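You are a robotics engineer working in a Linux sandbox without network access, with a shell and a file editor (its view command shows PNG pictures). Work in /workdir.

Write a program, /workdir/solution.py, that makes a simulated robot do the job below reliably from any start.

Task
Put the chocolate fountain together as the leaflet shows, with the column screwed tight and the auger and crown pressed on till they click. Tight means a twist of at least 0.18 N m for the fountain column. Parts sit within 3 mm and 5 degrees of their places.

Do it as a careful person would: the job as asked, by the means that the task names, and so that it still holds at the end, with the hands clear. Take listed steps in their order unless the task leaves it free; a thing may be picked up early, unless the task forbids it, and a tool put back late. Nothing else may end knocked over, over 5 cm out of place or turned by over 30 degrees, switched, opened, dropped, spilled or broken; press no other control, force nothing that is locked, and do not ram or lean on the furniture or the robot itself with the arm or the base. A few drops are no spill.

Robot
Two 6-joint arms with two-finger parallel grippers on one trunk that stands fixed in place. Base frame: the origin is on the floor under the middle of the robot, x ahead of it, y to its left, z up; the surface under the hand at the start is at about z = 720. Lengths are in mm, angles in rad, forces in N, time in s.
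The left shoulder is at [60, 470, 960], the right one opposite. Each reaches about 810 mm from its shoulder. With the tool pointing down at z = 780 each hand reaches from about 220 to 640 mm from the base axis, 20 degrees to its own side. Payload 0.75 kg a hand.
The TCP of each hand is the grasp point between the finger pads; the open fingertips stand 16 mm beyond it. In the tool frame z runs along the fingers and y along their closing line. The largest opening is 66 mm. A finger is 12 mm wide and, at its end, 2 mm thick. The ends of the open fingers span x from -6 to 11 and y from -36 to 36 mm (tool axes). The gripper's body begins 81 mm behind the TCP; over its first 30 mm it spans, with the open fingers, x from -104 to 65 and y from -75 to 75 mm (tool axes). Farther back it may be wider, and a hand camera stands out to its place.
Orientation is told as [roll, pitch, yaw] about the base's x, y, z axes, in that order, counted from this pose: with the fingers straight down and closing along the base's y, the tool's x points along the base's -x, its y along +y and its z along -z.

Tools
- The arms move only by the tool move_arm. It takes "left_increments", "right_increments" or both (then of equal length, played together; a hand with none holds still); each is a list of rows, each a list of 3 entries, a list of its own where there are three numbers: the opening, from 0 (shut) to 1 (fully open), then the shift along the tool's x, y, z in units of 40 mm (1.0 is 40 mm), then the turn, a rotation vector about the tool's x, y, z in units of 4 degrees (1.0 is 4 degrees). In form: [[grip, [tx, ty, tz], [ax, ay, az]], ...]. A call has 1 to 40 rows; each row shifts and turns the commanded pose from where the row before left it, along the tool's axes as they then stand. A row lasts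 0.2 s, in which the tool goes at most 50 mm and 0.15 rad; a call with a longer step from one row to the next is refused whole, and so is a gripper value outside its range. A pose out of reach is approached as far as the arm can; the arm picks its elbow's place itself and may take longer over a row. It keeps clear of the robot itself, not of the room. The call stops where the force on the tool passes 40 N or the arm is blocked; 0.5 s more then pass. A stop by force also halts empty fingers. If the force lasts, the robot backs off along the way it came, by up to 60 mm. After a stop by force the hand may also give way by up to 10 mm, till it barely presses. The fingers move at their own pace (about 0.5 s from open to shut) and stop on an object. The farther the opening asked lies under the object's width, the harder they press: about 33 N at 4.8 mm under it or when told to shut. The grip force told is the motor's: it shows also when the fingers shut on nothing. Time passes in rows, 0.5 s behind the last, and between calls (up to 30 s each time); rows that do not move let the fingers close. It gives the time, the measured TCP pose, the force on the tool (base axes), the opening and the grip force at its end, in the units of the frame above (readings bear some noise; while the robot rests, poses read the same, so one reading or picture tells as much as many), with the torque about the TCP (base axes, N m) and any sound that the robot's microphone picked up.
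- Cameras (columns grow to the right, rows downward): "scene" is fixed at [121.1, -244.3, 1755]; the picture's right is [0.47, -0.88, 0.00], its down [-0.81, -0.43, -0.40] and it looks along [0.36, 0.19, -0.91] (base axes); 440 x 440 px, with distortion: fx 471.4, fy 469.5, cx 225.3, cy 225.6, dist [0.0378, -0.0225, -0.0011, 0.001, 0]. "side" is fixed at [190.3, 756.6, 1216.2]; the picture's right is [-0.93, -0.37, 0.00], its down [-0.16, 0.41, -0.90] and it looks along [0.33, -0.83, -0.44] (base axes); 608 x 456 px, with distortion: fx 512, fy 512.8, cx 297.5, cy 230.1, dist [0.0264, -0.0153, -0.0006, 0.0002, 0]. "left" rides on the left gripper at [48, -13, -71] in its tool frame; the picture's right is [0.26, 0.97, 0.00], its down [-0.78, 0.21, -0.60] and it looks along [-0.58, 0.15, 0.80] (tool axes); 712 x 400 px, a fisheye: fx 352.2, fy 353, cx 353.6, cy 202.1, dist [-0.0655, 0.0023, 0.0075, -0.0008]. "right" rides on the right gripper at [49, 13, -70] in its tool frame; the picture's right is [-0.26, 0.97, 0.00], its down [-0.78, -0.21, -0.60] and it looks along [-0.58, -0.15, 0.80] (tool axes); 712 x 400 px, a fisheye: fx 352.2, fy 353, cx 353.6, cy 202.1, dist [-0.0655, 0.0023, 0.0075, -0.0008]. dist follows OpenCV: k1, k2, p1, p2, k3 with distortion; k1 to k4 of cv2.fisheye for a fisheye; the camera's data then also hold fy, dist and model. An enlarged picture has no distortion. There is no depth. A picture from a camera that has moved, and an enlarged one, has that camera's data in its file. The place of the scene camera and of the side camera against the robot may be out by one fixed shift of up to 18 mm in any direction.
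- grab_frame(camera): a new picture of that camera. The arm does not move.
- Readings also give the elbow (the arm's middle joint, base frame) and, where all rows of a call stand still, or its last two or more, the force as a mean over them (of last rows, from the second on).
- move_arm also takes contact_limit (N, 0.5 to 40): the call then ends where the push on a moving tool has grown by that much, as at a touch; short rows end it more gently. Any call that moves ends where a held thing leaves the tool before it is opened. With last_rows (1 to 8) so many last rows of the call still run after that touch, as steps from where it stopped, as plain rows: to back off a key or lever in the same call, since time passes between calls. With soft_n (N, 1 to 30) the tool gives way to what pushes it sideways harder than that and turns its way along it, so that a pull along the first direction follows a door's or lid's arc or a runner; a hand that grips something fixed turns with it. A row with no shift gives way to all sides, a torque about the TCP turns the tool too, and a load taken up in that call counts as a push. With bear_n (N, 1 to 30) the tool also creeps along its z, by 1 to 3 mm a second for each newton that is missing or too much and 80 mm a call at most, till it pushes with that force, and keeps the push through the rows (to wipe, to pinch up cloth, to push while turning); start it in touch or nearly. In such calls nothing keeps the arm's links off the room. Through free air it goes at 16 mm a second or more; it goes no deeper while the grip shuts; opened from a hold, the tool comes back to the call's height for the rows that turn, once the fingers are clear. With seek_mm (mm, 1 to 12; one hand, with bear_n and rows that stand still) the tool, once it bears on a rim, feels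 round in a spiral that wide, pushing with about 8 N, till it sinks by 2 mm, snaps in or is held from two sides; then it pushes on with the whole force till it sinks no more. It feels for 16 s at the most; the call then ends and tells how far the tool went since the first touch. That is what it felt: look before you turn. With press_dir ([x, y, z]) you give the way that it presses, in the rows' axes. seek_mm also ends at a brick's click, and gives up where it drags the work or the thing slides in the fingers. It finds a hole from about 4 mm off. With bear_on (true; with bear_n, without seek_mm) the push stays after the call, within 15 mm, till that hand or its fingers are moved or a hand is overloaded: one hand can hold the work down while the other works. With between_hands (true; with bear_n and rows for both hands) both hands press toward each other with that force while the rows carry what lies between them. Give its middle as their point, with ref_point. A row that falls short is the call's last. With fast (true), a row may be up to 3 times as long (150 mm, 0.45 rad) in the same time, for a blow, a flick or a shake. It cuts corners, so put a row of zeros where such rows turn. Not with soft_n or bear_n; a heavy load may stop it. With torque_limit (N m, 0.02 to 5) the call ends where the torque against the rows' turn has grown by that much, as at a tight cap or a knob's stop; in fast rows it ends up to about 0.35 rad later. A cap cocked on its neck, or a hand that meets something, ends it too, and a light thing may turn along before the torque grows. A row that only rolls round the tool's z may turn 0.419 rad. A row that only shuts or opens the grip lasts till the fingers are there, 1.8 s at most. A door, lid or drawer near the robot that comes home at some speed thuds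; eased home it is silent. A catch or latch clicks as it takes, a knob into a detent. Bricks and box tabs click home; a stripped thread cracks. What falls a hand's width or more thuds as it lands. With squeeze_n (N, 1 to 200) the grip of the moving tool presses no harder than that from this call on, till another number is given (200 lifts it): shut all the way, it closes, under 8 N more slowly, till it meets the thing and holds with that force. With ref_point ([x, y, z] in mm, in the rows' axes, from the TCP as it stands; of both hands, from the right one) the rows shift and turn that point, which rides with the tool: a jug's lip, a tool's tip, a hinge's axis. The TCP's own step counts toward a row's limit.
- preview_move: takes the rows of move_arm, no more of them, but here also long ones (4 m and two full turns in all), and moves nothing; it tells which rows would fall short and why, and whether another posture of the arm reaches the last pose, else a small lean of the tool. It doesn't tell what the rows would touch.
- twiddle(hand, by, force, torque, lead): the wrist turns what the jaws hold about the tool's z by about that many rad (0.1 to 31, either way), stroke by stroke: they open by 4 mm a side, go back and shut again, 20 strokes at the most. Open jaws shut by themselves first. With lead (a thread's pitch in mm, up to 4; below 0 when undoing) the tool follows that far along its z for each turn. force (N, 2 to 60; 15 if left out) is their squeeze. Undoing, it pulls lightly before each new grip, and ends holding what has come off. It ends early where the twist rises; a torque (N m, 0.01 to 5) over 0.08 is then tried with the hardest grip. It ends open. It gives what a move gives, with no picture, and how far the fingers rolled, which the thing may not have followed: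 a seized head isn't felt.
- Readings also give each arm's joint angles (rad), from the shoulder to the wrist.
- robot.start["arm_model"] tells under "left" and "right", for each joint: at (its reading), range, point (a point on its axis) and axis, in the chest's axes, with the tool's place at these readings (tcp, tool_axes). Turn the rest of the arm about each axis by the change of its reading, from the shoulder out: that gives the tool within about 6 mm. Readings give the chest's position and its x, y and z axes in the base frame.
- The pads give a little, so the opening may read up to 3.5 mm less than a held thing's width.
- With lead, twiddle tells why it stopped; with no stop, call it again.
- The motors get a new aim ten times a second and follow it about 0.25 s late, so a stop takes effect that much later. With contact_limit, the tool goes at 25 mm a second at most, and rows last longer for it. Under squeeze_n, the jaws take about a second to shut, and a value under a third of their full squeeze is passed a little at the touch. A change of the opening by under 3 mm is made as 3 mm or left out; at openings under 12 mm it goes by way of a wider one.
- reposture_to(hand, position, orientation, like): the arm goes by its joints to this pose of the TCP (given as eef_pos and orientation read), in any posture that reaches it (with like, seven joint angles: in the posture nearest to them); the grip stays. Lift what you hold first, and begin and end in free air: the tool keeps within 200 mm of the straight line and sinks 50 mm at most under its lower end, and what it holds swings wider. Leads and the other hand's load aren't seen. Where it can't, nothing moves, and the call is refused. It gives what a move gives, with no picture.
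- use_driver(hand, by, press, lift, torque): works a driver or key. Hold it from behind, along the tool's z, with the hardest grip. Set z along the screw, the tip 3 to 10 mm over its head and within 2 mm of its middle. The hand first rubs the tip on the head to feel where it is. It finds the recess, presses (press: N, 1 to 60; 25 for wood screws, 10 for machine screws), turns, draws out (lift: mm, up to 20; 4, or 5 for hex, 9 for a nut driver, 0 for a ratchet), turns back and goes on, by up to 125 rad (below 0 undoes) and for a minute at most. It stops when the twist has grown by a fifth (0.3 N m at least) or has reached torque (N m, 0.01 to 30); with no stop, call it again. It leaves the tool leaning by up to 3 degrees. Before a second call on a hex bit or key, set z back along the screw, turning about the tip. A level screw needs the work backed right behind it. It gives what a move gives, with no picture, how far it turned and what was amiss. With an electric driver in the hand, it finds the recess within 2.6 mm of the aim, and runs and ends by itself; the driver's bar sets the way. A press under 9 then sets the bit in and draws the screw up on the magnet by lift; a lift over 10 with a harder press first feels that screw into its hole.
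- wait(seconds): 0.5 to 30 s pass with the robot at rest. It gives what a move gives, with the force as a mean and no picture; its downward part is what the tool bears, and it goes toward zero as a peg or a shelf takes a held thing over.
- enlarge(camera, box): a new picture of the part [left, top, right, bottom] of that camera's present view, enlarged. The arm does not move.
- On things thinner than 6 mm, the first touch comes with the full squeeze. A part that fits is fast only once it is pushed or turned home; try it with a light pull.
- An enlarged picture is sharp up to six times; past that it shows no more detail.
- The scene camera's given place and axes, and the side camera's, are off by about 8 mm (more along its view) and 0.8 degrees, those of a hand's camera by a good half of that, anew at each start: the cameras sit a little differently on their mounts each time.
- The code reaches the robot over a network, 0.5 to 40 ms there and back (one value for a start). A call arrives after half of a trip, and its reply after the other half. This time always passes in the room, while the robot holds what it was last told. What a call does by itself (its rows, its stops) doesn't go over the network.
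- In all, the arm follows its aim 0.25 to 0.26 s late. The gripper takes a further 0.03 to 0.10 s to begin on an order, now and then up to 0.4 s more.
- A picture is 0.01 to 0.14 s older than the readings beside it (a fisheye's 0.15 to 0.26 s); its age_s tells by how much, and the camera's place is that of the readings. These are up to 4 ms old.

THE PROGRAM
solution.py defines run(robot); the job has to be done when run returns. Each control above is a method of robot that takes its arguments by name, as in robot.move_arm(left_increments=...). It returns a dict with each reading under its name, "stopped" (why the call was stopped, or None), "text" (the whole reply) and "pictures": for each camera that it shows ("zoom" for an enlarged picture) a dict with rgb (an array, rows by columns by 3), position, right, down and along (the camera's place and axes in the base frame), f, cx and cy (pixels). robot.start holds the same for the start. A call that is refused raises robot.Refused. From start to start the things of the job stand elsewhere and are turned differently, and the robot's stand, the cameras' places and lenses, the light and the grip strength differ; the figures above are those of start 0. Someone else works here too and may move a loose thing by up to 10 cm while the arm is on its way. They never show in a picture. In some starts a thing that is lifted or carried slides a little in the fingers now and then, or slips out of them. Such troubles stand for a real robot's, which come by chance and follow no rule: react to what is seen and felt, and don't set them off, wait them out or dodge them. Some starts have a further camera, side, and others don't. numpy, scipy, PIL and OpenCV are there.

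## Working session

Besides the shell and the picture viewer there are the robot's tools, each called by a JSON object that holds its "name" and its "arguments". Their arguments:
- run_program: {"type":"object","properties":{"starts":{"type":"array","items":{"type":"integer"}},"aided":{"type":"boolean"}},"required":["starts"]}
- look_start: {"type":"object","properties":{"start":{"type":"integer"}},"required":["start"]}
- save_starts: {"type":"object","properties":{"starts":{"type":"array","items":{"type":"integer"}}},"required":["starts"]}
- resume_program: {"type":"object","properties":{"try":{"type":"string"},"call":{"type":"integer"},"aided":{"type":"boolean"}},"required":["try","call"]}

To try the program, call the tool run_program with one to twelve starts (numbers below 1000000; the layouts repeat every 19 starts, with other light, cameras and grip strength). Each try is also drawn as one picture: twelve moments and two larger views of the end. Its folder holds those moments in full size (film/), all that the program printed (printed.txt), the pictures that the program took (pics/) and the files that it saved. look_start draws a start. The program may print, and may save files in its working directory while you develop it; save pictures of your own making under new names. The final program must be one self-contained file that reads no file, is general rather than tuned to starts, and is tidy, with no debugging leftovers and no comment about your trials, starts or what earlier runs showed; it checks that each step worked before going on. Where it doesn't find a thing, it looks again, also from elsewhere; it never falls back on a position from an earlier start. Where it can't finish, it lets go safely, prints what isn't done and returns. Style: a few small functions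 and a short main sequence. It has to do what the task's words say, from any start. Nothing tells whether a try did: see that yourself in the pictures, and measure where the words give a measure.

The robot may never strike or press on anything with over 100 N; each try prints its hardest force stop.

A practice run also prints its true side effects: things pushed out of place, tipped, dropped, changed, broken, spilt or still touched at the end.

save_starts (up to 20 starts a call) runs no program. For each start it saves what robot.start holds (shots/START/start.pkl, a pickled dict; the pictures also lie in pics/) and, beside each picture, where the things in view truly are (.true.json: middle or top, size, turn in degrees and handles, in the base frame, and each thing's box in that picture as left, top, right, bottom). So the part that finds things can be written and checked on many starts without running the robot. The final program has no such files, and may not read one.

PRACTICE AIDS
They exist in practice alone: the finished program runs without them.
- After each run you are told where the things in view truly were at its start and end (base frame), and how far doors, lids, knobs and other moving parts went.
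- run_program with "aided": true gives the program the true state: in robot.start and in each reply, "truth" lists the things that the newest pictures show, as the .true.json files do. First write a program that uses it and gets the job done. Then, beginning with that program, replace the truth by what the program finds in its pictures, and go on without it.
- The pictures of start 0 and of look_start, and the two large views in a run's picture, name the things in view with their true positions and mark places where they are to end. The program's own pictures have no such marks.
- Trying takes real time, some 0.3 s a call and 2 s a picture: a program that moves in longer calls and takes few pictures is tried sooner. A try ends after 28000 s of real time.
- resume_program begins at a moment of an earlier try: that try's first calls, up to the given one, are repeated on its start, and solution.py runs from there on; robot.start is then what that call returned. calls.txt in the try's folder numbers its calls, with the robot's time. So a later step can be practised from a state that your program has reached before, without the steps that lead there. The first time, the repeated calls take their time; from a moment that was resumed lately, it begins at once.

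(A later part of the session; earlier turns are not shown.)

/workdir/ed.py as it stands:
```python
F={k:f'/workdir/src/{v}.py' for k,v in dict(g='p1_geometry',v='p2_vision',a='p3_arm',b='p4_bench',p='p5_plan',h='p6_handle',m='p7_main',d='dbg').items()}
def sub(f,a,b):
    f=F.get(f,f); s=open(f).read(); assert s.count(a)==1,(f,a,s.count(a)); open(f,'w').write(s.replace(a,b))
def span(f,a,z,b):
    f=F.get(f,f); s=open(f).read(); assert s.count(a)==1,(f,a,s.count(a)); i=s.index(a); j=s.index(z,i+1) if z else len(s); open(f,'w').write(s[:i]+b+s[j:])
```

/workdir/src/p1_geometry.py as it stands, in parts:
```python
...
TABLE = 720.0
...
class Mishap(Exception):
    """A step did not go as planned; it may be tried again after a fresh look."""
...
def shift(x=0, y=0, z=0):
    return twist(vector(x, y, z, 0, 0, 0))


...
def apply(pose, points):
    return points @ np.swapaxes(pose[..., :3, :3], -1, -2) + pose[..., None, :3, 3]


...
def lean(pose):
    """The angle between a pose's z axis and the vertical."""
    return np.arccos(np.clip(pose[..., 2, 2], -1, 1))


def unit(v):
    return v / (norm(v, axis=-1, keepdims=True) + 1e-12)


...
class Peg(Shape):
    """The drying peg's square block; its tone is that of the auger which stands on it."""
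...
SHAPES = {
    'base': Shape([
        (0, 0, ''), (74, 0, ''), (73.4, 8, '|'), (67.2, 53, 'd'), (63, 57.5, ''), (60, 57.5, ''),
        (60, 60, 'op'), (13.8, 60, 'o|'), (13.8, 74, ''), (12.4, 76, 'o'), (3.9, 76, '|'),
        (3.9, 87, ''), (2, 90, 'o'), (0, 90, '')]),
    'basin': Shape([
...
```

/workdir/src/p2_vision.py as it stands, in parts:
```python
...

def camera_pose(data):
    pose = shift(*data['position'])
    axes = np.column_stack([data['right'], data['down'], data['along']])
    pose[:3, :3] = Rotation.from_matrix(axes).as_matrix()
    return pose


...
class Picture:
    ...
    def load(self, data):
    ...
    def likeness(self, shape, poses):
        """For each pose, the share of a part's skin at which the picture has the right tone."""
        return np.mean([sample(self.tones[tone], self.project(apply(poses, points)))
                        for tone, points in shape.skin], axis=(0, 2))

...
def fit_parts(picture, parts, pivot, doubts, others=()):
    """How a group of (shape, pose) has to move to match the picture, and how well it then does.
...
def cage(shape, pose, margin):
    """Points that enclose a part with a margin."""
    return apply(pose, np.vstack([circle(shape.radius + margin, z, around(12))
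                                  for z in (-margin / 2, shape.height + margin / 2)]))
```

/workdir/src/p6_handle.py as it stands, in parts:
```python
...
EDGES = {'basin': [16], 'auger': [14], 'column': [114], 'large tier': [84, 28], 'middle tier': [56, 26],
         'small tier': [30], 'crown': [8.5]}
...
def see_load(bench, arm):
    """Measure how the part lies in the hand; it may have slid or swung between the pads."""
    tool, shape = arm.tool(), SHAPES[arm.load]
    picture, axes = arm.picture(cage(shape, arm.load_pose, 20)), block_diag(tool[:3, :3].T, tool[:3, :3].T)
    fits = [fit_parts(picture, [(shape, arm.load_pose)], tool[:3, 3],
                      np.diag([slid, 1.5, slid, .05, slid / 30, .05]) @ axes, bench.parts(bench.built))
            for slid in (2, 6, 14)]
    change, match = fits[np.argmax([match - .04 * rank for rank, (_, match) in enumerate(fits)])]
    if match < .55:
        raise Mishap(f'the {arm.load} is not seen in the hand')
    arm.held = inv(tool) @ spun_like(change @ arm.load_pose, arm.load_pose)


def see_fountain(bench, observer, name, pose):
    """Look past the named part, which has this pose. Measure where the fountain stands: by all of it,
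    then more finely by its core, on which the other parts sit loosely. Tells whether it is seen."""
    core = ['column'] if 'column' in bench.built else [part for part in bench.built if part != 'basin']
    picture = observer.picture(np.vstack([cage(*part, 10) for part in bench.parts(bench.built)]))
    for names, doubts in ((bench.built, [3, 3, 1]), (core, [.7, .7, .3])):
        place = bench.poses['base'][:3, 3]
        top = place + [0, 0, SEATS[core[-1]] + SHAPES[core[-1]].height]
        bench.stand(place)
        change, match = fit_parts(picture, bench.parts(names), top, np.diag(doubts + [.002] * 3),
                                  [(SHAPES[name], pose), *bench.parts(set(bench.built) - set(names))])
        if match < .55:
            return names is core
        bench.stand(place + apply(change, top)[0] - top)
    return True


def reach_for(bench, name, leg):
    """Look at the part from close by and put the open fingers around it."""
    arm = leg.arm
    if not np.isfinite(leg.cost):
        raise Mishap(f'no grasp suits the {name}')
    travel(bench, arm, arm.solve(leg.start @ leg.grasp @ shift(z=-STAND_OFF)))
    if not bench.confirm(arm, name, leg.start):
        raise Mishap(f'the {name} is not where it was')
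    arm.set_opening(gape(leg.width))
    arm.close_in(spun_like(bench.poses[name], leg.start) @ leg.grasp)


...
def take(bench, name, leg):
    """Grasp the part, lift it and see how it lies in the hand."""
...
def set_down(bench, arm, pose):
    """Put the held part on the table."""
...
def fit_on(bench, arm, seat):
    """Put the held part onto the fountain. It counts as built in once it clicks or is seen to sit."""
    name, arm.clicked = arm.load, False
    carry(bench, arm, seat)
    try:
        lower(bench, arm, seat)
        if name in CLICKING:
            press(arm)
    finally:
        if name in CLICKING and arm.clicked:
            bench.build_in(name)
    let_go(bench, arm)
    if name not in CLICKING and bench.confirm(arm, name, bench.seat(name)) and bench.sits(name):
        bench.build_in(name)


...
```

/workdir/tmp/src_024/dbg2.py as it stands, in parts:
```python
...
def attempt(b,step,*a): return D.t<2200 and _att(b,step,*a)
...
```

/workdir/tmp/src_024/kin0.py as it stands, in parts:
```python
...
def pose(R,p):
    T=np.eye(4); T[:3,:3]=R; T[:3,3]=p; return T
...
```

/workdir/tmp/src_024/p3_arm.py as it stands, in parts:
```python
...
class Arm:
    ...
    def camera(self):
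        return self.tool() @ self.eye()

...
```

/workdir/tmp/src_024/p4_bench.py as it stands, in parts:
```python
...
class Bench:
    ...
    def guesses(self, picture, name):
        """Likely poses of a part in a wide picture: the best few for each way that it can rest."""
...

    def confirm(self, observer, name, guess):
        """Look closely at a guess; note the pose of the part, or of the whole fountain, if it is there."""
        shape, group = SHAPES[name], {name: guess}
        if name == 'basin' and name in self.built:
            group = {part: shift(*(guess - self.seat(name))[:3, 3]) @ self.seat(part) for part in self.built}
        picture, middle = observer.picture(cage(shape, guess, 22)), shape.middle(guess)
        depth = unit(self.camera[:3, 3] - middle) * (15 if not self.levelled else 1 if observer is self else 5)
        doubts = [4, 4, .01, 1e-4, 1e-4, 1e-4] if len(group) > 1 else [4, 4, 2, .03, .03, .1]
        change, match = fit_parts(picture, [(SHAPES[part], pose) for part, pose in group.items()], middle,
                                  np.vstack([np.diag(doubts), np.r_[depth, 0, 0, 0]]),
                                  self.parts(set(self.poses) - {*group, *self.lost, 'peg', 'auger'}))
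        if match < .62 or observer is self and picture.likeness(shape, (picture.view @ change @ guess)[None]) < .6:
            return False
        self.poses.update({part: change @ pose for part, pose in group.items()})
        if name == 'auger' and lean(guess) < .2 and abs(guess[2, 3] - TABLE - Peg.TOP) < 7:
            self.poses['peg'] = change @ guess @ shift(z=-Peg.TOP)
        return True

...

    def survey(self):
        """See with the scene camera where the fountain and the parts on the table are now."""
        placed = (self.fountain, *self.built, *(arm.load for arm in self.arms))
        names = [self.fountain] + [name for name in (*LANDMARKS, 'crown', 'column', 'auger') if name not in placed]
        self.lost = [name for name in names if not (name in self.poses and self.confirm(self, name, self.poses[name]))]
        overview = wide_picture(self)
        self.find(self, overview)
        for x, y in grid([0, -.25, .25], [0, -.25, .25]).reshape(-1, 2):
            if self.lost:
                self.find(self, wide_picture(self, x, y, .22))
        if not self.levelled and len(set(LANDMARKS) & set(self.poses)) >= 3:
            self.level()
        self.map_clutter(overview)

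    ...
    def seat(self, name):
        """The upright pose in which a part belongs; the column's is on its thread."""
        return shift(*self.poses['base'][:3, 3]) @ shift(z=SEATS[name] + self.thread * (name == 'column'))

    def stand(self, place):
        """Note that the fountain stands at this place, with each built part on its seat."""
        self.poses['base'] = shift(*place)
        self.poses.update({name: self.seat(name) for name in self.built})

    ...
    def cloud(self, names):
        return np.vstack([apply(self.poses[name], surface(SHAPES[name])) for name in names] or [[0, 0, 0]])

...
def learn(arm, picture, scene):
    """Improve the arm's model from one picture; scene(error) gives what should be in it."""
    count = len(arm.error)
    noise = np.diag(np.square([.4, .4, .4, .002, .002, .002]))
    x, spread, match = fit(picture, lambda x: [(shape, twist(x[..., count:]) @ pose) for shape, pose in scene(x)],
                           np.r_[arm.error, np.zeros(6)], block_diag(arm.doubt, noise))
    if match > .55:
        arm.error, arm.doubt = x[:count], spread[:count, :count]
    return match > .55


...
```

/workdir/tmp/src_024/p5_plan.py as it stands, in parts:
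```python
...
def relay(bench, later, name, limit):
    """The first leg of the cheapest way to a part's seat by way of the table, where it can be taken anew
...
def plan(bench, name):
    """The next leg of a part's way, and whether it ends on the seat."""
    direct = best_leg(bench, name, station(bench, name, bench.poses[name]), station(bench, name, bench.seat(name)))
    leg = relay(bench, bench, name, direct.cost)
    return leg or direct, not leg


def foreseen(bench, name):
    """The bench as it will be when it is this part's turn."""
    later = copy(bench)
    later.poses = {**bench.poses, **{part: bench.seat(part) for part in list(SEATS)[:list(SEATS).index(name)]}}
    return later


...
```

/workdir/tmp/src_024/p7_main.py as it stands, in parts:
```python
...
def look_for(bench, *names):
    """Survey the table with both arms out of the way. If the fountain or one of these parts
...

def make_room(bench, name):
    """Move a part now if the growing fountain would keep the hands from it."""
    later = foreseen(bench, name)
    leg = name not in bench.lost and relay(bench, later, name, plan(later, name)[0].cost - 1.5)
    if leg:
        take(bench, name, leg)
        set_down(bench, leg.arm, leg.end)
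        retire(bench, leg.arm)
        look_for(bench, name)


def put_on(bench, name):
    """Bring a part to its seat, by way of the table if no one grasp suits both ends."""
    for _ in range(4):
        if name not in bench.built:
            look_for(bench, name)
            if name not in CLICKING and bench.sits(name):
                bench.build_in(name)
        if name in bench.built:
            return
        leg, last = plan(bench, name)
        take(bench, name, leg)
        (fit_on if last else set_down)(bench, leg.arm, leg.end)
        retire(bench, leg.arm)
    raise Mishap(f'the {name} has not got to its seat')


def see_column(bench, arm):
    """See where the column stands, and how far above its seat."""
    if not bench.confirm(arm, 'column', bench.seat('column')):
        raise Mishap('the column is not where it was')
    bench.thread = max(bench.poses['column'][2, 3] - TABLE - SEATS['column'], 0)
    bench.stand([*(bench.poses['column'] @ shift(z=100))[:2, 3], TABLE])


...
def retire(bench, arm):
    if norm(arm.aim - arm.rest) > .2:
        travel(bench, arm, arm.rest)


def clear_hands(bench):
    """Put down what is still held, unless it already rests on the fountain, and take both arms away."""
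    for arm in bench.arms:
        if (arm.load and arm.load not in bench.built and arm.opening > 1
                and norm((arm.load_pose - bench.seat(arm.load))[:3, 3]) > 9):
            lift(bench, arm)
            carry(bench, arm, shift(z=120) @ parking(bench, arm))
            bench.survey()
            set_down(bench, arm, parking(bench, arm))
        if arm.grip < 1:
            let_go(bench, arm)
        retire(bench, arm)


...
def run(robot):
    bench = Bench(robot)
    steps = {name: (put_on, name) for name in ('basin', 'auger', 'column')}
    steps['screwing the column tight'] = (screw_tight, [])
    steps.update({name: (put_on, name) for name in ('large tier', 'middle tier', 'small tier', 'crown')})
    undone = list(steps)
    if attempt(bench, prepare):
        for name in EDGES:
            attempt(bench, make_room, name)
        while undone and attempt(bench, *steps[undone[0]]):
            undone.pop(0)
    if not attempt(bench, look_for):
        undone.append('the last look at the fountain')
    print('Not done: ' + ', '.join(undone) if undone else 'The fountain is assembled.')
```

```bash
cd /workdir && python3 - <<'E'
import cv2,numpy as np
ims=[]
for s,n in ((40,72),(40,75),(42,76),(43,130),(43,154),(49,85),(41,7),(40,76)):
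    im=cv2.resize(cv2.imread(f'runs/024_start{s}/f{n:03d}.jpg'),(400,400),interpolation=cv2.INTER_AREA); cv2.putText(im,f'{s}/{n}',(4,18),0,.6,(0,0,255),2); ims.append(im)
cv2.imwrite('tmp/a.png',np.vstack([np.hstack(ims[:4]),np.hstack(ims[4:])]))
E
./lg 024_start40 "fit 70 " 16
```

```text
[175 276s] fit 70 column m=0.77 z=3.9 [2.9 -0.5 1.1 -7.6 10.9 0.5]
[175 276s] fit 71 column m=0.81 z=1.9 [3.6 -0.2 0.8 -7.6 10.8 0.6]
[175 276s] fit 72 column m=0.56 z=2.9 [33.8 20.1 1.9 -11.2 17.9 -0.6]
[175 276s] SLID column [-19.1 -1.3 1.6 0.5 13.2 0.]
[175 276s] held column [-19.7 1.3 3. 0.8 13.5 -0.1] 34.8 32.6
[180 289s] fit 73 column m=0.83 z=2.6 [0.3 -0.7 -3.7 5.1 4.4 -0.1]
[180 289s] fit 74 column m=0.83 z=0.9 [0.3 -0.6 -3.8 5.1 4.4 -0.1]
[180 289s] fit 75 column m=0.63 z=3.0 [1.4 -0.9 -36.5 10.8 11.3 -0.3]
[180 289s] SLID column [-9.8 -1. -2.5 -0.6 6.7 -0.]
[184 294s] fit 76 column m=0.87 z=0.1 [-0. 0. -0.1 0. -0. -0.]
[184 294s] fit 77 column m=0.86 z=0.0 [-0. 0. -0.1 -0. -0. -0.]
[184 294s] fit 78 column m=0.86 z=0.0 [-0. 0. -0.1 0. -0. -0.]
[184 294s] hover column 132 [6. 3. 136.] 1
[186 296s] fit 79 base+basin+auger m=1.00 z=0.1 [-0.2 -0. -0. 0. 0. 0.]
[186 296s] fit 80 base+auger m=0.00 z=0.0 [0. 0. 0. 0. 0. 0.]
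[186 296s] sink [3.7 -5.4 19.3 -3.8] 2.4
```

View /workdir/tmp/a.png

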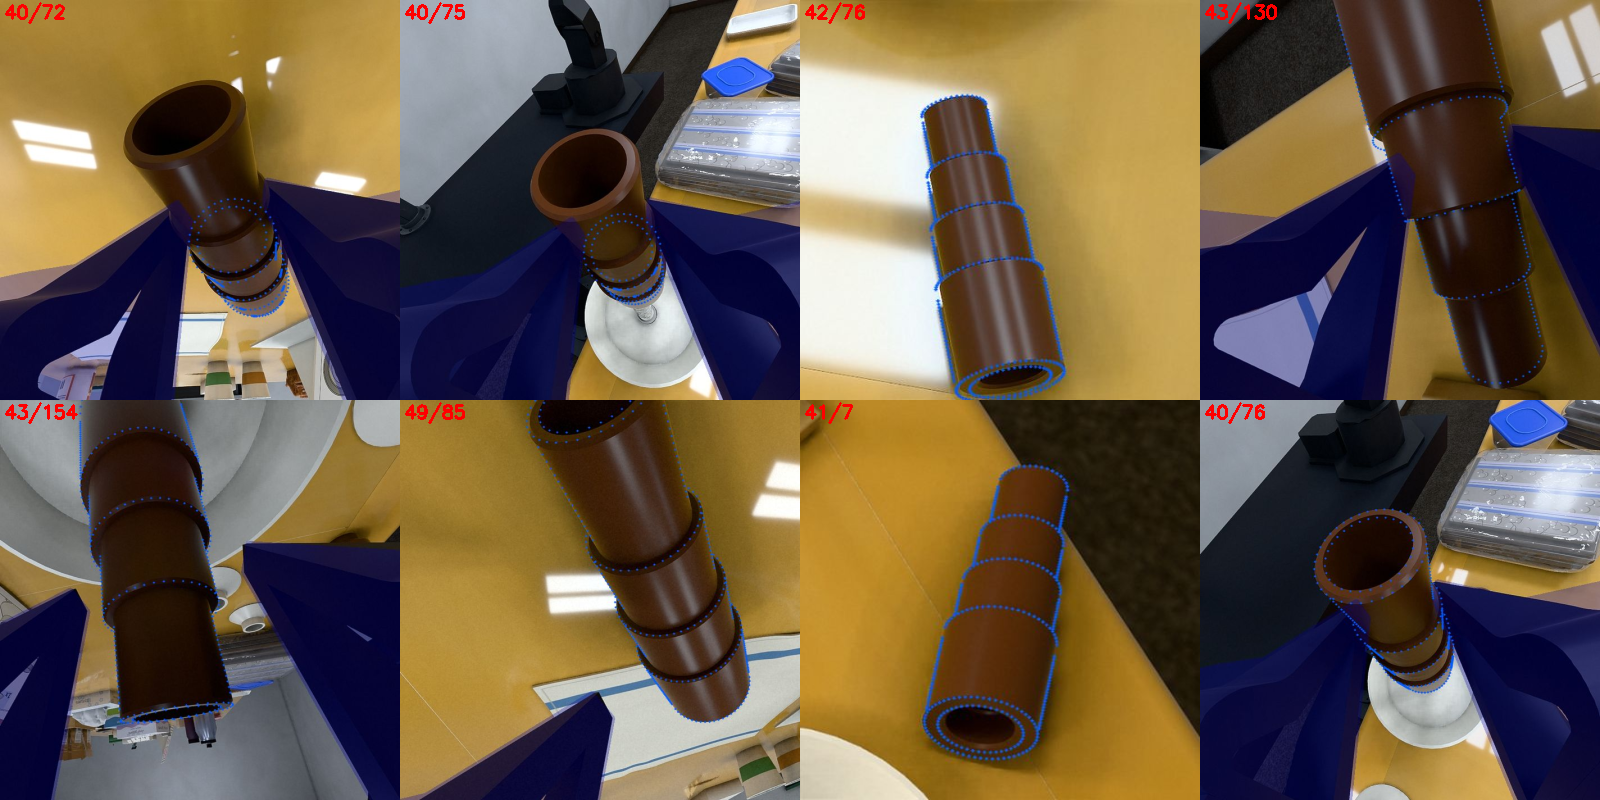

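```bash
cd /workdir && python3 - <<'E'
import pickle,glob,sys,numpy as np,cv2
L=[]
for fn in sorted(glob.glob('runs/024_start*/f*.pkl')+glob.glob('runs/022_start*/f*.pkl')):
    d=pickle.load(open(fn,'rb'))
    if len(d['doubts'])!=7: continue
    if .48<d['r'][1]<.7 and d['camera'][2,3]>1500 and len(d['parts'])==1: L.append((d['r'][1],d['parts'][0][0],fn))
L.sort(); print(len(L))
ims=[];seen=set()
for m,n,fn in L:
    key=(fn.split('/')[1][4:],n,round(m*25))
    if key in seen: continue
    seen.add(key)
    im=cv2.resize(cv2.imread(fn[:-3]+'jpg'),(200,200),interpolation=cv2.INTER_AREA); cv2.putText(im,f'{n[:5]} {m:.2f} {fn[14:16]}',(4,18),0,.55,(0,0,255),2); ims.append(im)
print(len(ims))
ims=ims[-40:]
while len(ims)%8: ims.append(ims[0]*0)
cv2.imwrite('tmp/a.png',np.vstack([np.hstack(ims[j:j+8]) for j in range(0,len(ims),8)]))
E
```

```text
15
10
```

View /workdir/tmp/a.png

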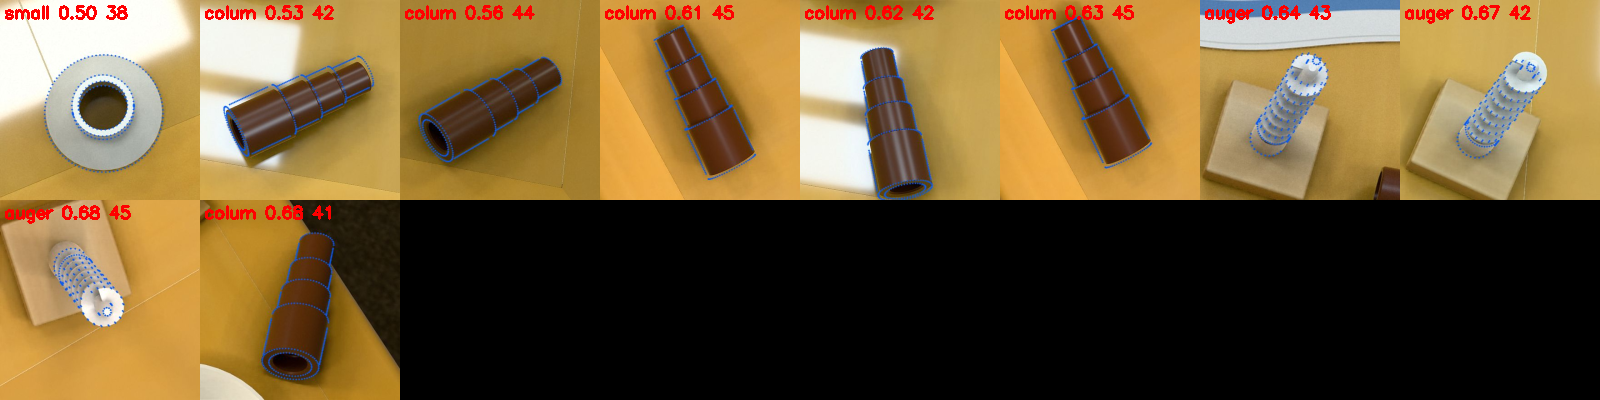

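```bash
cd /workdir && grep -h -B3 -A4 "left the tool" runs/02[24]_*/log.txt | cut -c1-170 | grep -v " fit " | head -30; grep -h "held basin" runs/02[24]_*/log.txt | awk '{print $(NF-1)}' | tr '\n' ' '; grep -h "held auger" runs/02[24]_*/log.txt | awk '{print $(NF-1)}' | tr '\n' ' '; grep -n "left the tool" runs/024_start42/calls.txt | cut -c1-600
```

```text
[334 438s] left 1.1 (852.0, 154.0, ([572.0, -103.0, 765.0], 0, 39.0))
[339 445s]   >> {'stopped': 'stopped in row 2 (right hand): the held thing left the tool; the commanded pose is now the measured one', 'stopped in row 2 (right hand)': 't
[339 445s] MISHAP stroke stopped in row 2 (right hand): the held thing left the tool; the commanded pose is now the measured one
[344 458s] CHECKPOINT column
--
[221 332s] held column [-1.4  0.2  1.2  0.4 -1.9 -0.1] 40.6 33.1
[222 334s]   >> {'stopped': 'stopped in row 5 (right hand): the held thing left the tool; the commanded pose is now the measured one', 'stopped in row 5 (right hand)': 't
[222 334s] MISHAP carry stopped in row 5 (right hand): the held thing left the tool; the commanded pose is now the measured one
[227 345s] CHECKPOINT auger
--
[432 578s] left 2.6 (852.0, 29.0, ([605.0, -91.0, 765.0], 0, -57.0))
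[439 589s]   >> {'stopped': 'stopped in row 4 (right hand): the held thing left the tool; the commanded pose is now the measured one', 'stopped in row 4 (right hand)': 't
[439 589s] MISHAP bear stopped in row 4 (right hand): the held thing left the tool; the commanded pose is now the measured one
[444 604s] CHECKPOINT column
--
[178 266s] survey lost []
[178 266s] PLAN column right 2.37 False tilt 96 w 48
[187 295s]   >> {'stopped': 'stopped in row 7 (right hand): the held thing left the tool; the commanded pose is now the measured one', 'stopped in row 7 (right hand)': 't
[187 295s] MISHAP take stopped in row 7 (right hand): the held thing left the tool; the commanded pose is now the measured one
[192 308s] CHECKPOINT auger
--
[658 874s] held middle tier [-0.5 -0.1 -0.9 -0.2  0.1 -0.3] 43.8 32.9
[659 877s]   >> {'stopped': 'stopped in row 5 (right hand): the held thing left the tool; the commanded pose is now the measured one', 'stopped in row 5 (right hand)': 't
[659 877s] MISHAP carry stopped in row 5 (right hand): the held thing left the tool; the commanded pose is now the measured one
[665 894s] CHECKPOINT large tier
2.4 2.4 3.5 2.9 2.4 2.4 2.8 2.3 3.5 3.5 2.4 2.4 3.5 2.4 2.9 2.4 19.2 19.2 19.4 19.7 19.4 18.9 19.4 18.9 19.4 19.4 19.7 19.1 18.9 18.9 19.1 19.4 19.3 19.6 
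```

```bash
cd /workdir && python3 - <<'E'
from ed import *
span('h','def see_fountain','def reach_for','''def see_fountain(bench, observer, name, pose):
    """Measure where the fountain stands, looking past the named part at this pose. Tells whether it is seen."""
    place = bench.poses['base'][:3, 3]
    bench.stand(place)
    parts, top = bench.parts(bench.built), np.r_[place[:2], bench.cloud(bench.built)[:, 2].max()]
    picture = observer.picture(np.vstack([cage(*part, 10) for part in parts]))
    change, match = fit_parts(picture, parts, top, np.diag([3, 3, 1, .002, .002, .002]), [(SHAPES[name], pose)])
    if match > SEEN:
        bench.stand(place + apply(change, top)[0] - top)
    return match > SEEN


''')
sub('h','if match < .55:\n        raise Mishap(f\'the {arm.load} is not seen','if match < SEEN:\n        raise Mishap(f\'the {arm.load} is not seen')
sub('v','def camera_pose','SEEN, SURE = .55, .85          # shares of an outline that match where a part is seen, and beyond doubt\n\n\ndef camera_pose')
span('b','    def confirm','    def survey','''    def examine(self, observer, name, guess):
        """Look closely at a guess. Gives how well it matches, and the pose of the part or of all built parts."""
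        shape, group = SHAPES[name], {name: guess}
        if name == 'basin' and name in self.built:
            group = {part: shift(*(guess - self.seat(name))[:3, 3]) @ self.seat(part) for part in self.built}
        picture, middle = observer.picture(cage(shape, guess, 22)), shape.middle(guess)
        depth = unit(self.camera[:3, 3] - middle) * (15 if not self.levelled else 1 if observer is self else 5)
        doubts = [4, 4, .01, 1e-4, 1e-4, 1e-4] if len(group) > 1 else [4, 4, 2, .03, .03, .1]
        change, match = fit_parts(picture, [(SHAPES[part], pose) for part, pose in group.items()], middle,
                                  np.vstack([np.diag(doubts), np.r_[depth, 0, 0, 0]]),
                                  self.parts(set(self.poses) - {*group, *self.lost, 'peg', 'auger'}))
        toned = observer is not self or picture.likeness(shape, (picture.view @ change @ guess)[None])[0] > .6
        return match * toned, {part: change @ pose for part, pose in group.items()}

    def confirm(self, observer, name, guesses):
        """Note the pose of a part, or of the whole fountain, by the best of some guesses. Tells whether it is seen."""
        best, poses = SEEN, {}
        for guess in guesses:
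            match, found = self.examine(observer, name, guess)
            if match > best:
                best, poses = match, found
            if best > SURE:
                break
        self.poses.update(poses)
        if name == 'auger' and poses and lean(poses[name]) < .2 and abs(poses[name][2, 3] - TABLE - Peg.TOP) < 7:
            self.poses['peg'] = poses[name] @ shift(z=-Peg.TOP)
        return bool(poses)

    def find(self, observer, picture):
        """Look for the lost parts in an observer's wide picture."""
        for name in list(self.lost):
            if self.confirm(observer, name, self.guesses(picture, name)):
                self.lost.remove(name)

''')
sub('b',"        self.lost = [name for name in names if not (name in self.poses and self.confirm(self, name, self.poses[name]))]",
"        self.lost = [name for name in names if name not in self.poses or not self.confirm(self, name, [self.poses[name]])]")
sub('b',"    if match > .55:\n        arm.error, arm.doubt = x[:count], spread[:count, :count]\n    return match > .55","    if match > SEEN:\n        arm.error, arm.doubt = x[:count], spread[:count, :count]\n    return match > SEEN")
sub('h',"bench.confirm(arm, name, leg.start)","bench.confirm(arm, name, [leg.start])")
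sub('h',"bench.confirm(arm, name, bench.seat(name))","bench.confirm(arm, name, [bench.seat(name)])")
sub('m',"bench.confirm(arm, 'column', bench.seat('column'))","bench.confirm(arm, 'column', [bench.seat('column')])")
span('m','def make_room','def put_on','''def make_room(bench):
    """Move those parts now from which the growing fountain would keep the hands."""
    look_for(bench)
    for name in EDGES:
        later = foreseen(bench, name)
        leg = name not in bench.lost and relay(bench, later, name, plan(later, name)[0].cost - 1.5)
        if leg:
            take(bench, name, leg)
            set_down(bench, leg.arm, leg.end)
            retire(bench, leg.arm)
            look_for(bench, name)


''')
sub('m',"        for name in EDGES:\n            attempt(bench, make_room, name)\n","        attempt(bench, make_room)\n")
E
grep -n "Peg.TOP) < 7" src/p4_bench.py
```

```text
116:        if name == 'auger' and poses and lean(poses[name]) < .2 and abs(poses[name][2, 3] - TABLE - Peg.TOP) < 7:
```

```bash
cd /workdir && python3 - <<'E'
from ed import *
sub('m','''        if (arm.load and arm.load not in bench.built and arm.opening > 1
                and norm((arm.load_pose - bench.seat(arm.load))[:3, 3]) > 9):
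''','''        if arm.opening < 1:
            arm.load = None
        if arm.load and arm.load not in bench.built and norm((arm.load_pose - bench.seat(arm.load))[:3, 3]) > 9:
''')
E
./mkd dbg dbg2
```

```text
(no output)
```

{"name": "run_program", "arguments": {"starts": [48,50,51,52,53,54,55,56], "aided": true}}

```text
start 48: the program ran to its end; ended at 1099 s after 895 calls; force stops 0; side effects: none; picture: runs/025_start48/film.png
truly, at the start (base frame, mm): fountain base middle [480.0, -188.0, 765.0], turned -67.0 degrees; fountain basin middle [510.0, -432.0, 738.0], turned 80.0 degrees; large fountain tier middle [386.0, 25.0, 735.0], turned 73.0 degrees; middle fountain tier middle [596.0, 52.0, 735.0], turned 167.0 degrees; small fountain tier middle [608.0, 237.0, 735.0], turned -140.0 degrees; fountain auger middle [685.0, -384.0, 790.0], turned 106.0 degrees; fountain column middle [738.0, -242.0, 742.0], turned 49.0 degrees; fountain crown middle [470.0, 183.0, 732.0], turned -134.0 degrees; wide stock bag middle [385.0, 419.0, 760.0], turned 97.0 degrees
truly, at the end (base frame, mm): fountain base middle [479.0, -189.0, 765.0], turned -69.0 degrees; fountain basin middle [479.0, -188.0, 798.0], turned 106.0 degrees; large fountain tier middle [480.0, -189.0, 833.0], turned 63.0 degrees; middle fountain tier middle [480.0, -188.0, 861.0], turned 101.0 degrees; small fountain tier middle [480.0, -189.0, 887.0], turned 160.0 degrees; fountain auger middle [479.0, -189.0, 852.0], turned 155.0 degrees; fountain column middle [479.0, -189.0, 850.0], turned -68.0 degrees; fountain crown middle [479.0, -189.0, 919.0], turned -153.0 degrees; tub lid middle [290.0, 650.0, 774.0], turned 138.0 degrees; food tub middle [290.0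, 650.0, 746.0], turned 138.0 degrees
The fountain is assembled.

start 50: the program ran to its end; ended at 1132 s after 918 calls; force stops 0; side effects: none; picture: runs/025_start50/film.png
truly, at the start (base frame, mm): fountain base middle [530.0, -178.0, 765.0], turned -101.0 degrees; fountain basin middle [354.0, -396.0, 738.0], turned 144.0 degrees; large fountain tier middle [337.0, -30.0, 735.0], turned -105.0 degrees; middle fountain tier middle [608.0, -3.0, 735.0], turned 71.0 degrees; small fountain tier middle [521.0, 227.0, 735.0], turned 81.0 degrees; fountain auger middle [560.0, -340.0, 790.0], turned 69.0 degrees; fountain column middle [673.0, -230.0, 742.0], turned 57.0 degrees; fountain crown middle [478.0, -13.0, 732.0], turned 98.0 degrees; drying peg middle [560.0, -340.0, 733.0], turned 69.0 degrees
truly, at the end (base frame, mm): fountain base middle [529.0, -179.0, 765.0], turned -106.0 degrees; fountain basin middle [530.0, -178.0, 798.0], turned 144.0 degrees; large fountain tier middle [528.0, -179.0, 833.0], turned -141.0 degrees; middle fountain tier middle [528.0, -178.0, 861.0], turned 83.0 degrees; small fountain tier middle [529.0, -178.0, 887.0], turned 39.0 degrees; fountain auger middle [529.0, -179.0, 852.0], turned 81.0 degrees; fountain column middle [529.0, -179.0, 850.0], turned -79.0 degrees; fountain crown middle [529.0, -179.0, 919.0], turned 61.0 degrees
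put_on: the fingers missed their hold
The fountain is assembled.

start 51: the program ran to its end; ended at 956 s after 766 calls; force stops 0; side effects: none; picture: runs/025_start51/film.png
truly, at the start (base frame, mm): fountain base middle [490.0, -107.0, 765.0], turned 174.0 degrees; fountain basin middle [398.0, -366.0, 738.0], turned 43.0 degrees; large fountain tier middle [406.0, 89.0, 735.0], turned 146.0 degrees; middle fountain tier middle [578.0, 135.0, 735.0], turned 104.0 degrees; small fountain tier middle [648.0, 274.0, 735.0], turned 174.0 degrees; fountain auger middle [571.0, -399.0, 790.0], turned 61.0 degrees; fountain column middle [648.0, -236.0, 742.0], turned 117.0 degrees; fountain crown middle [468.0, 328.0, 732.0], turned -159.0 degrees
truly, at the end (base frame, mm): fountain base middle [490.0, -107.0, 765.0], turned 174.0 degrees; fountain basin middle [491.0, -107.0, 798.0], turned 43.0 degrees; large fountain tier middle [490.0, -107.0, 833.0], turned 138.0 degrees; middle fountain tier middle [490.0, -107.0, 861.0], turned 10.0 degrees; small fountain tier middle [490.0, -107.0, 887.0], turned 76.0 degrees; fountain auger middle [490.0, -107.0, 852.0], turned 96.0 degrees; fountain column middle [490.0, -107.0, 850.0], turned 145.0 degrees; fountain crown middle [490.0, -107.0, 919.0], turned 84.0 degrees; tub lid middle [405.0, 763.0, 774.0], turned 125.0 degrees; food tub middle [405.0, 763.0, 746.0], turned 125.0 degrees
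The fountain is assembled.

start 52: the program ran to its end; ended at 969 s after 758 calls; force stops 0; side effects: none; picture: runs/025_start52/film.png
truly, at the start (base frame, mm): fountain base middle [476.0, 88.0, 765.0], turned -105.0 degrees; fountain basin middle [407.0, -153.0, 738.0], turned 63.0 degrees; large fountain tier middle [405.0, 356.0, 735.0], turned 87.0 degrees; middle fountain tier middle [600.0, 503.0, 735.0], turned 1.0 degrees; small fountain tier middle [651.0, 168.0, 735.0], turned 155.0 degrees; fountain auger middle [566.0, -76.0, 790.0], turned 98.0 degrees; fountain column middle [649.0, -103.0, 742.0], turned 88.0 degrees; fountain crown middle [539.0, 285.0, 732.0], turned 35.0 degrees
truly, at the end (base frame, mm): fountain base middle [474.0, 87.0, 765.0], turned -107.0 degrees; fountain basin middle [475.0, 87.0, 798.0], turned 26.0 degrees; large fountain tier middle [474.0, 86.0, 833.0], turned -14.0 degrees; middle fountain tier middle [474.0, 86.0, 861.0], turned -54.0 degrees; small fountain tier middle [475.0, 86.0, 887.0], turned 142.0 degrees; fountain auger middle [474.0, 87.0, 852.0], turned 148.0 degrees; fountain column middle [474.0, 87.0, 850.0], turned -123.0 degrees; fountain crown middle [474.0, 87.0, 919.0], turned 42.0 degrees; wide stock bag middle [384.0, 740.0, 760.0], turned 88.0 degrees
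put_on: the fingers missed their hold
The fountain is assembled.

start 53: the program ran to its end; ended at 1003 s after 819 calls; force stops 0; side effects: none; picture: runs/025_start53/film.png
truly, at the start (base frame, mm): fountain base middle [548.0, 33.0, 765.0], turned 128.0 degrees; fountain basin middle [353.0, -174.0, 738.0], turned 77.0 degrees; large fountain tier middle [308.0, 52.0, 735.0], turned -19.0 degrees; middle fountain tier middle [374.0, 216.0, 735.0], turned 34.0 degrees; small fountain tier middle [604.0, 198.0, 735.0], turned -26.0 degrees; fountain auger middle [471.0, -274.0, 790.0], turned 88.0 degrees; fountain column middle [586.0, -241.0, 742.0], turned -104.0 degrees; fountain crown middle [513.0, 453.0, 732.0], turned -75.0 degrees; drying peg middle [471.0, -274.0, 733.0], turned 88.0 degrees
truly, at the end (base frame, mm): fountain base middle [543.0, 33.0, 765.0], turned 122.0 degrees; fountain basin middle [543.0, 33.0, 798.0], turned 14.0 degrees; large fountain tier middle [543.0, 34.0, 833.0], turned -56.0 degrees; middle fountain tier middle [544.0, 33.0, 861.0], turned -62.0 degrees; small fountain tier middle [544.0, 34.0, 887.0], turned -4.0 degrees; fountain auger middle [543.0, 33.0, 852.0], turned 3.0 degrees; fountain column middle [543.0, 33.0, 850.0], turned -129.0 degrees; fountain crown middle [543.0, 33.0, 919.0], turned 147.0 degrees
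put_on: the large tier is not where it was
The fountain is assembled.

start 54: the program ran to its end; ended at 990 s after 765 calls; force stops 1, the hardest at 40 N; side effects: none; picture: runs/025_start54/film.png
truly, at the start (base frame, mm): fountain base middle [526.0, -154.0, 765.0], turned 161.0 degrees; fountain basin middle [334.0, -364.0, 738.0], turned 87.0 degrees; large fountain tier middle [430.0, 36.0, 735.0], turned 178.0 degrees; middle fountain tier middle [354.0, -145.0, 735.0], turned -52.0 degrees; small fountain tier middle [600.0, 133.0, 735.0], turned -105.0 degrees; fountain auger middle [563.0, -459.0, 790.0], turned 80.0 degrees; fountain column middle [651.0, -256.0, 742.0], turned -95.0 degrees; fountain crown middle [504.0, 155.0, 732.0], turned 64.0 degrees; drying peg middle [563.0, -459.0, 733.0], turned 80.0 degrees; wide stock bag middle [505.0, 430.0, 760.0], turned 75.0 degrees
truly, at the end (base frame, mm): fountain base middle [524.0, -159.0, 765.0], turned 154.0 degrees; fountain basin middle [524.0, -158.0, 798.0], turned 34.0 degrees; large fountain tier middle [525.0, -158.0, 833.0], turned 173.0 degrees; middle fountain tier middle [525.0, -158.0, 861.0], turned -1.0 degrees; small fountain tier middle [525.0, -159.0, 887.0], turned -159.0 degrees; fountain auger middle [524.0, -159.0, 852.0], turned 103.0 degrees; fountain column middle [524.0, -159.0, 850.0], turned -107.0 degrees; fountain crown middle [524.0, -159.0, 919.0], turned 22.0 degrees
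screw_tight: the fingers missed their hold
The fountain is assembled.

start 55: the program ran to its end; ended at 1017 s after 805 calls; force stops 0; side effects: none; picture: runs/025_start55/film.png
truly, at the start (base frame, mm): fountain base middle [544.0, -47.0, 765.0], turned 175.0 degrees; fountain basin middle [369.0, -359.0, 738.0], turned 15.0 degrees; large fountain tier middle [363.0, 41.0, 735.0], turned 103.0 degrees; middle fountain tier middle [619.0, 116.0, 735.0], turned -13.0 degrees; small fountain tier middle [463.0, 237.0, 735.0], turned -157.0 degrees; fountain auger middle [690.0, -316.0, 790.0], turned 95.0 degrees; fountain column middle [587.0, -208.0, 742.0], turned -24.0 degrees; fountain crown middle [364.0, 237.0, 732.0], turned 179.0 degrees
truly, at the end (base frame, mm): fountain base middle [552.0, -68.0, 765.0], turned 155.0 degrees; fountain basin middle [552.0, -67.0, 798.0], turned -46.0 degrees; large fountain tier middle [551.0, -68.0, 833.0], turned 63.0 degrees; middle fountain tier middle [552.0, -67.0, 861.0], turned 22.0 degrees; small fountain tier middle [552.0, -68.0, 887.0], turned 98.0 degrees; fountain auger middle [552.0, -68.0, 852.0], turned 104.0 degrees; fountain column middle [552.0, -68.0, 850.0], turned -124.0 degrees; fountain crown middle [552.0, -68.0, 919.0], turned -85.0 degrees; tub lid middle [326.0, 743.0, 774.0], turned 130.0 degrees; food tub middle [326.0, 743.0, 746.0], turned 130.0 degrees; green tea sachet middle [365.0, 659.0, 723.0], turned 113.0 degrees
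The fountain is assembled.

start 56: the program ran to its end; ended at 929 s after 754 calls; force stops 0; side effects: none; picture: runs/025_start56/film.png
truly, at the start (base frame, mm): fountain base middle [533.0, -233.0, 765.0], turned -87.0 degrees; fountain basin middle [456.0, -508.0, 738.0], turned 31.0 degrees; large fountain tier middle [380.0, -53.0, 735.0], turned -29.0 degrees; middle fountain tier middle [567.0, -25.0, 735.0], turned 28.0 degrees; small fountain tier middle [512.0, 128.0, 735.0], turned 144.0 degrees; fountain auger middle [661.0, -496.0, 790.0], turned 102.0 degrees; fountain column middle [661.0, -263.0, 742.0], turned -103.0 degrees; fountain crown middle [347.0, 126.0, 732.0], turned 46.0 degrees; wide stock bag middle [404.0, 340.0, 760.0], turned 89.0 degrees
truly, at the end (base frame, mm): fountain base middle [533.0, -233.0, 765.0], turned -87.0 degrees; fountain basin middle [533.0, -232.0, 798.0], turned 35.0 degrees; large fountain tier middle [533.0, -233.0, 833.0], turned -82.0 degrees; middle fountain tier middle [533.0, -233.0, 861.0], turned 34.0 degrees; small fountain tier middle [534.0, -233.0, 887.0], turned 101.0 degrees; fountain auger middle [533.0, -233.0, 852.0], turned 131.0 degrees; fountain column middle [533.0, -233.0, 850.0], turned -93.0 degrees; fountain crown middle [533.0, -233.0, 919.0], turned -9.0 degrees; tub lid middle [340.0, 582.0, 774.0], turned 131.0 degrees; food tub middle [340.0, 582.0, 746.0], turned 131.0 degrees
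The fountain is assembled.
```

```bash
cd /workdir; rm -rf tmp/src_025; cp -r src tmp/src_025; ./sm 025 48 50 51 52 53 54 55 56
```

```text
== 48
[282 376s] sunk column [1. 0.2 61.8]
[895 1098s] END basin,[0,1,0]),0) auger,[0,0,0]),0) column,[0,0,0]),0) large,[1,0,-0]),0) middle,[1,1,-0]),0) small,[1,0,-0]),0) crown,[0,0,-0]),0)
== 50
[282 390s] sunk column [0.2 1. 61.5]
[802 979s] MISHAP grip the fingers missed their hold
[918 1131s] END basin,[1,1,0]),0) auger,[0,0,0]),0) column,[0,0,0]),0) large,[-1,0,-0]),0) middle,[-1,1,-0]),0) small,[0,1,-0]),0) crown,[0,0,-0]),0)
== 51
[766 955s] END basin,[1,0,0]),0) auger,[0,0,0]),0) column,[0,0,0]),0) large,[0,0,-0]),0) middle,[0,0,-0]),0) small,[0,0,-0]),0) crown,[0,0,-0]),0)
== 52
[701 891s] MISHAP grip the fingers missed their hold
[758 968s] END basin,[1,0,0]),0) auger,[0,0,0]),0) column,[0,0,0]),0) large,[0,-1,-0]),0) middle,[0,-1,-0]),0) small,[1,-1,-0]),0) crown,[0,0,-0]),0)
== 53
[539 673s] MISHAP reach_for the large tier is not where it was
[819 1002s] END basin,[0,0,0]),0) auger,[0,0,0]),0) column,[0,0,0]),0) large,[0,1,-0]),0) middle,[1,0,-0]),0) small,[1,1,-0]),0) crown,[0,0,-0]),0)
== 54
[383 502s] >> {stopped: stopped in row 1 right hand): the force on the tool passed its limit at 40 N the readings are from after the stop); the commanded pose is now the measured one,stopped in row 1 
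[383 502s] MISHAP grip the fingers missed their hold
[765 990s] END basin,[0,1,0]),0) auger,[0,0,0]),0) column,[0,0,0]),0) large,[1,1,-0]),0) middle,[1,1,-0]),0) small,[1,0,-0]),0) crown,[0,0,-0]),0)
== 55
[805 1016s] END basin,[0,1,0]),0) auger,[0,0,0]),0) column,[0,0,0]),0) large,[-1,0,-0]),0) middle,[0,1,-0]),0) small,[0,0,-0]),0) crown,[0,0,-0]),0)
== 56
[754 928s] END basin,[0,1,0]),0) auger,[0,0,0]),0) column,[0,0,0]),0) large,[0,0,-0]),0) middle,[0,0,-0]),0) small,[1,0,-0]),0) crown,[0,0,-0]),0)
```

```bash
cd /workdir && for s in 54 55 53; do echo == $s; ./lg 025_start$s SCREW 400 | grep -E "SCREW|stroke|left |MISHAP" | cut -c1-170 | head -24; done; grep -B6 -A3 "missed" runs/025_start50/log.txt | cut -c1-150;  grep -B4 -A3 "missed" runs/025_start52/log.txt | cut -c1-150
```

```text
== 54
[286 355s] SCREW right 0.99 tilt 20 144
[295 373s] left 6.6 (856,121,([526,-154,765],0,161))
[307 394s] stroke False 10 5 5 9 9 7 n 6 sd0.02 o 35.0
[309 395s] left 4.7 (855,334,([526,-154,765],0,161))
[321 417s] stroke False 5 -3 -4 3 4 7 n 6 sd0.04 o 35.2
[323 418s] left 4.4 (854,193,([527,-157,765],0,158))
[335 440s] stroke False 5 0 -1 0 12 13 n 6 sd0.06 o 35.2
[337 441s] left 3.0 (853,46,([527,-158,765],0,158))
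[349 462s] stroke False 1 0 -2 0 4 10 n 6 sd0.04 o 35.2
[351 463s] left 1.8 (851,265,([527,-158,765],0,158))
[379 498s] stroke False 2 14 8 8 2 9 10 8 10 9 10 14 10 12 n 22 sd0.04 o 35.4
[381 500s] left 0.7 (850,121,([527,-158,765],0,158))
[383 502s] MISHAP grip the fingers missed their hold
[394 514s] SCREW right 0.92 tilt 0 180
[403 532s] left 0 (850,120,([525,-159,765],0,158))
[419 549s] stroke True 3 8 10 4 7 6 8 19 35 46 n 10 sd0.14 o 35.2
[421 550s] left 0 (850,100,([525,-159,765],0,157))
[429 560s] stroke True 25 53 n 2 sd0.14 o 35.2
[431 562s] left 0 (850,99,([524,-159,765],0,154))
[592 744s] PLAN small tier left 2.14 False tilt 25 w 39
[682 868s] PLAN crown left 1.4 False tilt 0 w 50.8
== 55
[332 434s] SCREW right 1.38 tilt 40 108
[341 452s] left 5.7 (856,89,([545,-48,765],0,173))
[352 471s] stroke False 18 4 10 14 9 n 5 sd0.05 o 34.8
[354 472s] left 4.7 (855,342,([545,-48,765],0,173))
[365 491s] stroke False 14 9 4 8 7 n 5 sd0.03 o 34.8
[367 492s] left 3.8 (854,236,([547,-52,765],0,169))
[378 510s] stroke False 7 15 11 15 11 n 5 sd0.03 o 34.8
[380 511s] left 2.9 (853,126,([547,-52,765],0,169))
[391 530s] stroke False 9 0 5 8 8 n 5 sd0.03 o 35.0
[393 531s] left 1.7 (852,17,([547,-53,765],0,169))
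[412 556s] stroke False 10 11 6 8 10 6 14 9 10 6 12 10 15 n 13 sd0.03 o 35.3
[414 557s] left 1.2 (852,270,([548,-54,765],0,168))
[456 603s] stroke False 10 10 11 8 9 13 9 7 13 11 17 11 15 11 n 36 sd0.07 o 40.8
[458 604s] left 0.3 (851,175,([551,-65,765],0,157))
[503 652s] stroke True 2 0 3 -2 1 11 4 16 8 5 7 10 28 49 n 39 sd0.09 o 34.8
[505 652s] left 0 (850,81,([552,-67,765],0,155))
[514 663s] stroke True 29 39 47 n 3 sd0.07 o 35.3
[516 664s] left 0 (850,81,([552,-68,765],0,155))
[606 767s] PLAN middle tier left 1.96 True tilt 52 w 45
[689 861s] PLAN small tier left 1.75 True tilt 52 w 39
[750 939s] PLAN crown left 1.42 True tilt 52 w 50.8
== 53
[291 365s] SCREW left 1.52 tilt 40 84
[300 384s] left 5.5 (856,118,([548,33,765],0,128))
[310 400s] stroke False 6 0 5 9 n 4 sd0.04 o 40.8
[312 401s] left 4.8 (855,32,([548,33,765],0,128))
[322 417s] stroke False 18 -6 7 13 n 4 sd0.09 o 35.3
[324 418s] left 4.1 (855,307,([548,33,765],0,128))
[334 434s] stroke False 11 4 11 14 n 4 sd0.03 o 35.5
[336 435s] left 3.3 (854,223,([548,33,765],0,128))
[346 451s] stroke False 8 7 7 8 n 4 sd0.01 o 35.0
[348 452s] left 2.9 (853,139,([548,33,765],0,128))
[358 468s] stroke False 19 -4 12 10 n 4 sd0.09 o 40.6
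[360 469s] left 1.9 (853,56,([547,33,765],0,127))
[370 485s] stroke False 11 1 10 10 n 4 sd0.04 o 35.3
[372 486s] left 1.4 (852,331,([547,33,765],0,127))
[395 514s] stroke False -1 -1 10 11 13 7 16 14 15 14 9 12 10 14 n 17 sd0.05 o 39.6
[397 515s] left 0.9 (851,246,([547,34,765],0,127))
[437 557s] stroke False 14 1 15 3 12 10 14 13 6 13 17 10 11 15 n 34 sd0.04 o 35.0
[439 558s] left 0 (850,164,([547,34,765],0,127))
[479 601s] stroke False 9 2 7 11 15 5 7 12 10 9 8 10 14 11 n 34 sd0.05 o 35.0
[481 602s] left 0.1 (850,162,([544,33,765],0,122))
[510 633s] stroke True 7 9 11 5 -5 6 2 3 7 0 6 18 37 50 n 23 sd0.12 o 34.8
[512 634s] left 0 (850,110,([544,33,765],0,122))
[523 646s] stroke True 36 30 37 34 46 n 5 sd0.05 o 35.3
[525 647s] left 0 (850,109,([543,33,765],0,122))
[790 958s]   fit 193 base+basin+auger+column+large+middle m=0.96 z=2.4 [-0.   0.1  0.2 -0.  -0.  -0. ] +- [0.2 0.2 0.6 0.  0. ]
[791 958s]   fit 194 small m=0.92 z=0.6 [-0.3 -0.  -0.4  0.7  0.6  0. ] +- [0.1 0.1 1.3 0.2 0.2]
[792 958s]   fit 195 crown m=0.89 z=0.0 [ 0.  0.  0. -0. -0.  0.] +- [0.3 0.2 1.6 0.6 0.6]
[793 958s] survey lost []
[793 958s] PLAN small tier right 0.78 True tilt 25 w 39
[797 971s]   fit 196 small m=0.96 z=0.3 [0.1 0.8 1.3 0.2 0.2 0. ] +- [0.1 0.1 0.2 0.2 0.2]
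[802 979s] MISHAP grip the fingers missed their hold
[808 995s] CHECKPOINT middle tier
[809 995s]   fit 197 base+basin+auger+column+large+middle m=0.96 z=2.4 [-0.   0.   0.1 -0.  -0.  -0. ] +- [0.2 0.2 0.6 0.  0. ]
[810 995s]   fit 198 small m=0.04 z=2.2 [ 8.4  2.6  0.   0.1 -0.3 -0. ] +- [0.5 0.5 2.2 1.7 1.7]
[692 875s]   fit 190 crown m=0.90 z=0.0 [ 0.  -0.   0.1  0.  -0.  -0. ] +- [0.1 0.2 1.5 0.5 0.5]
[693 875s] survey lost []
[693 875s] PLAN crown left 0.12 True tilt 15 w 50.8
[696 884s]   fit 191 crown m=0.97 z=0.2 [-0.1  0.6 -0.7 -0.  -0.   0. ] +- [0.2 0.1 0.3 0.4 0.3]
[701 891s] MISHAP grip the fingers missed their hold
[706 904s] CHECKPOINT small tier
[707 904s]   fit 192 base+basin+auger+column+large+middle+small m=0.94 z=2.1 [ 0.   0.   0.1 -0.  -0.  -0. ] +- [0.1 0.1 0.5 0.  0. ]
[708 904s]   fit 193 crown m=0.02 z=0.5 [ 0.3  1.9  0.  -0.1 -0.   0. ] +- [0.7 0.6 2.2 1.6 1.7]
```

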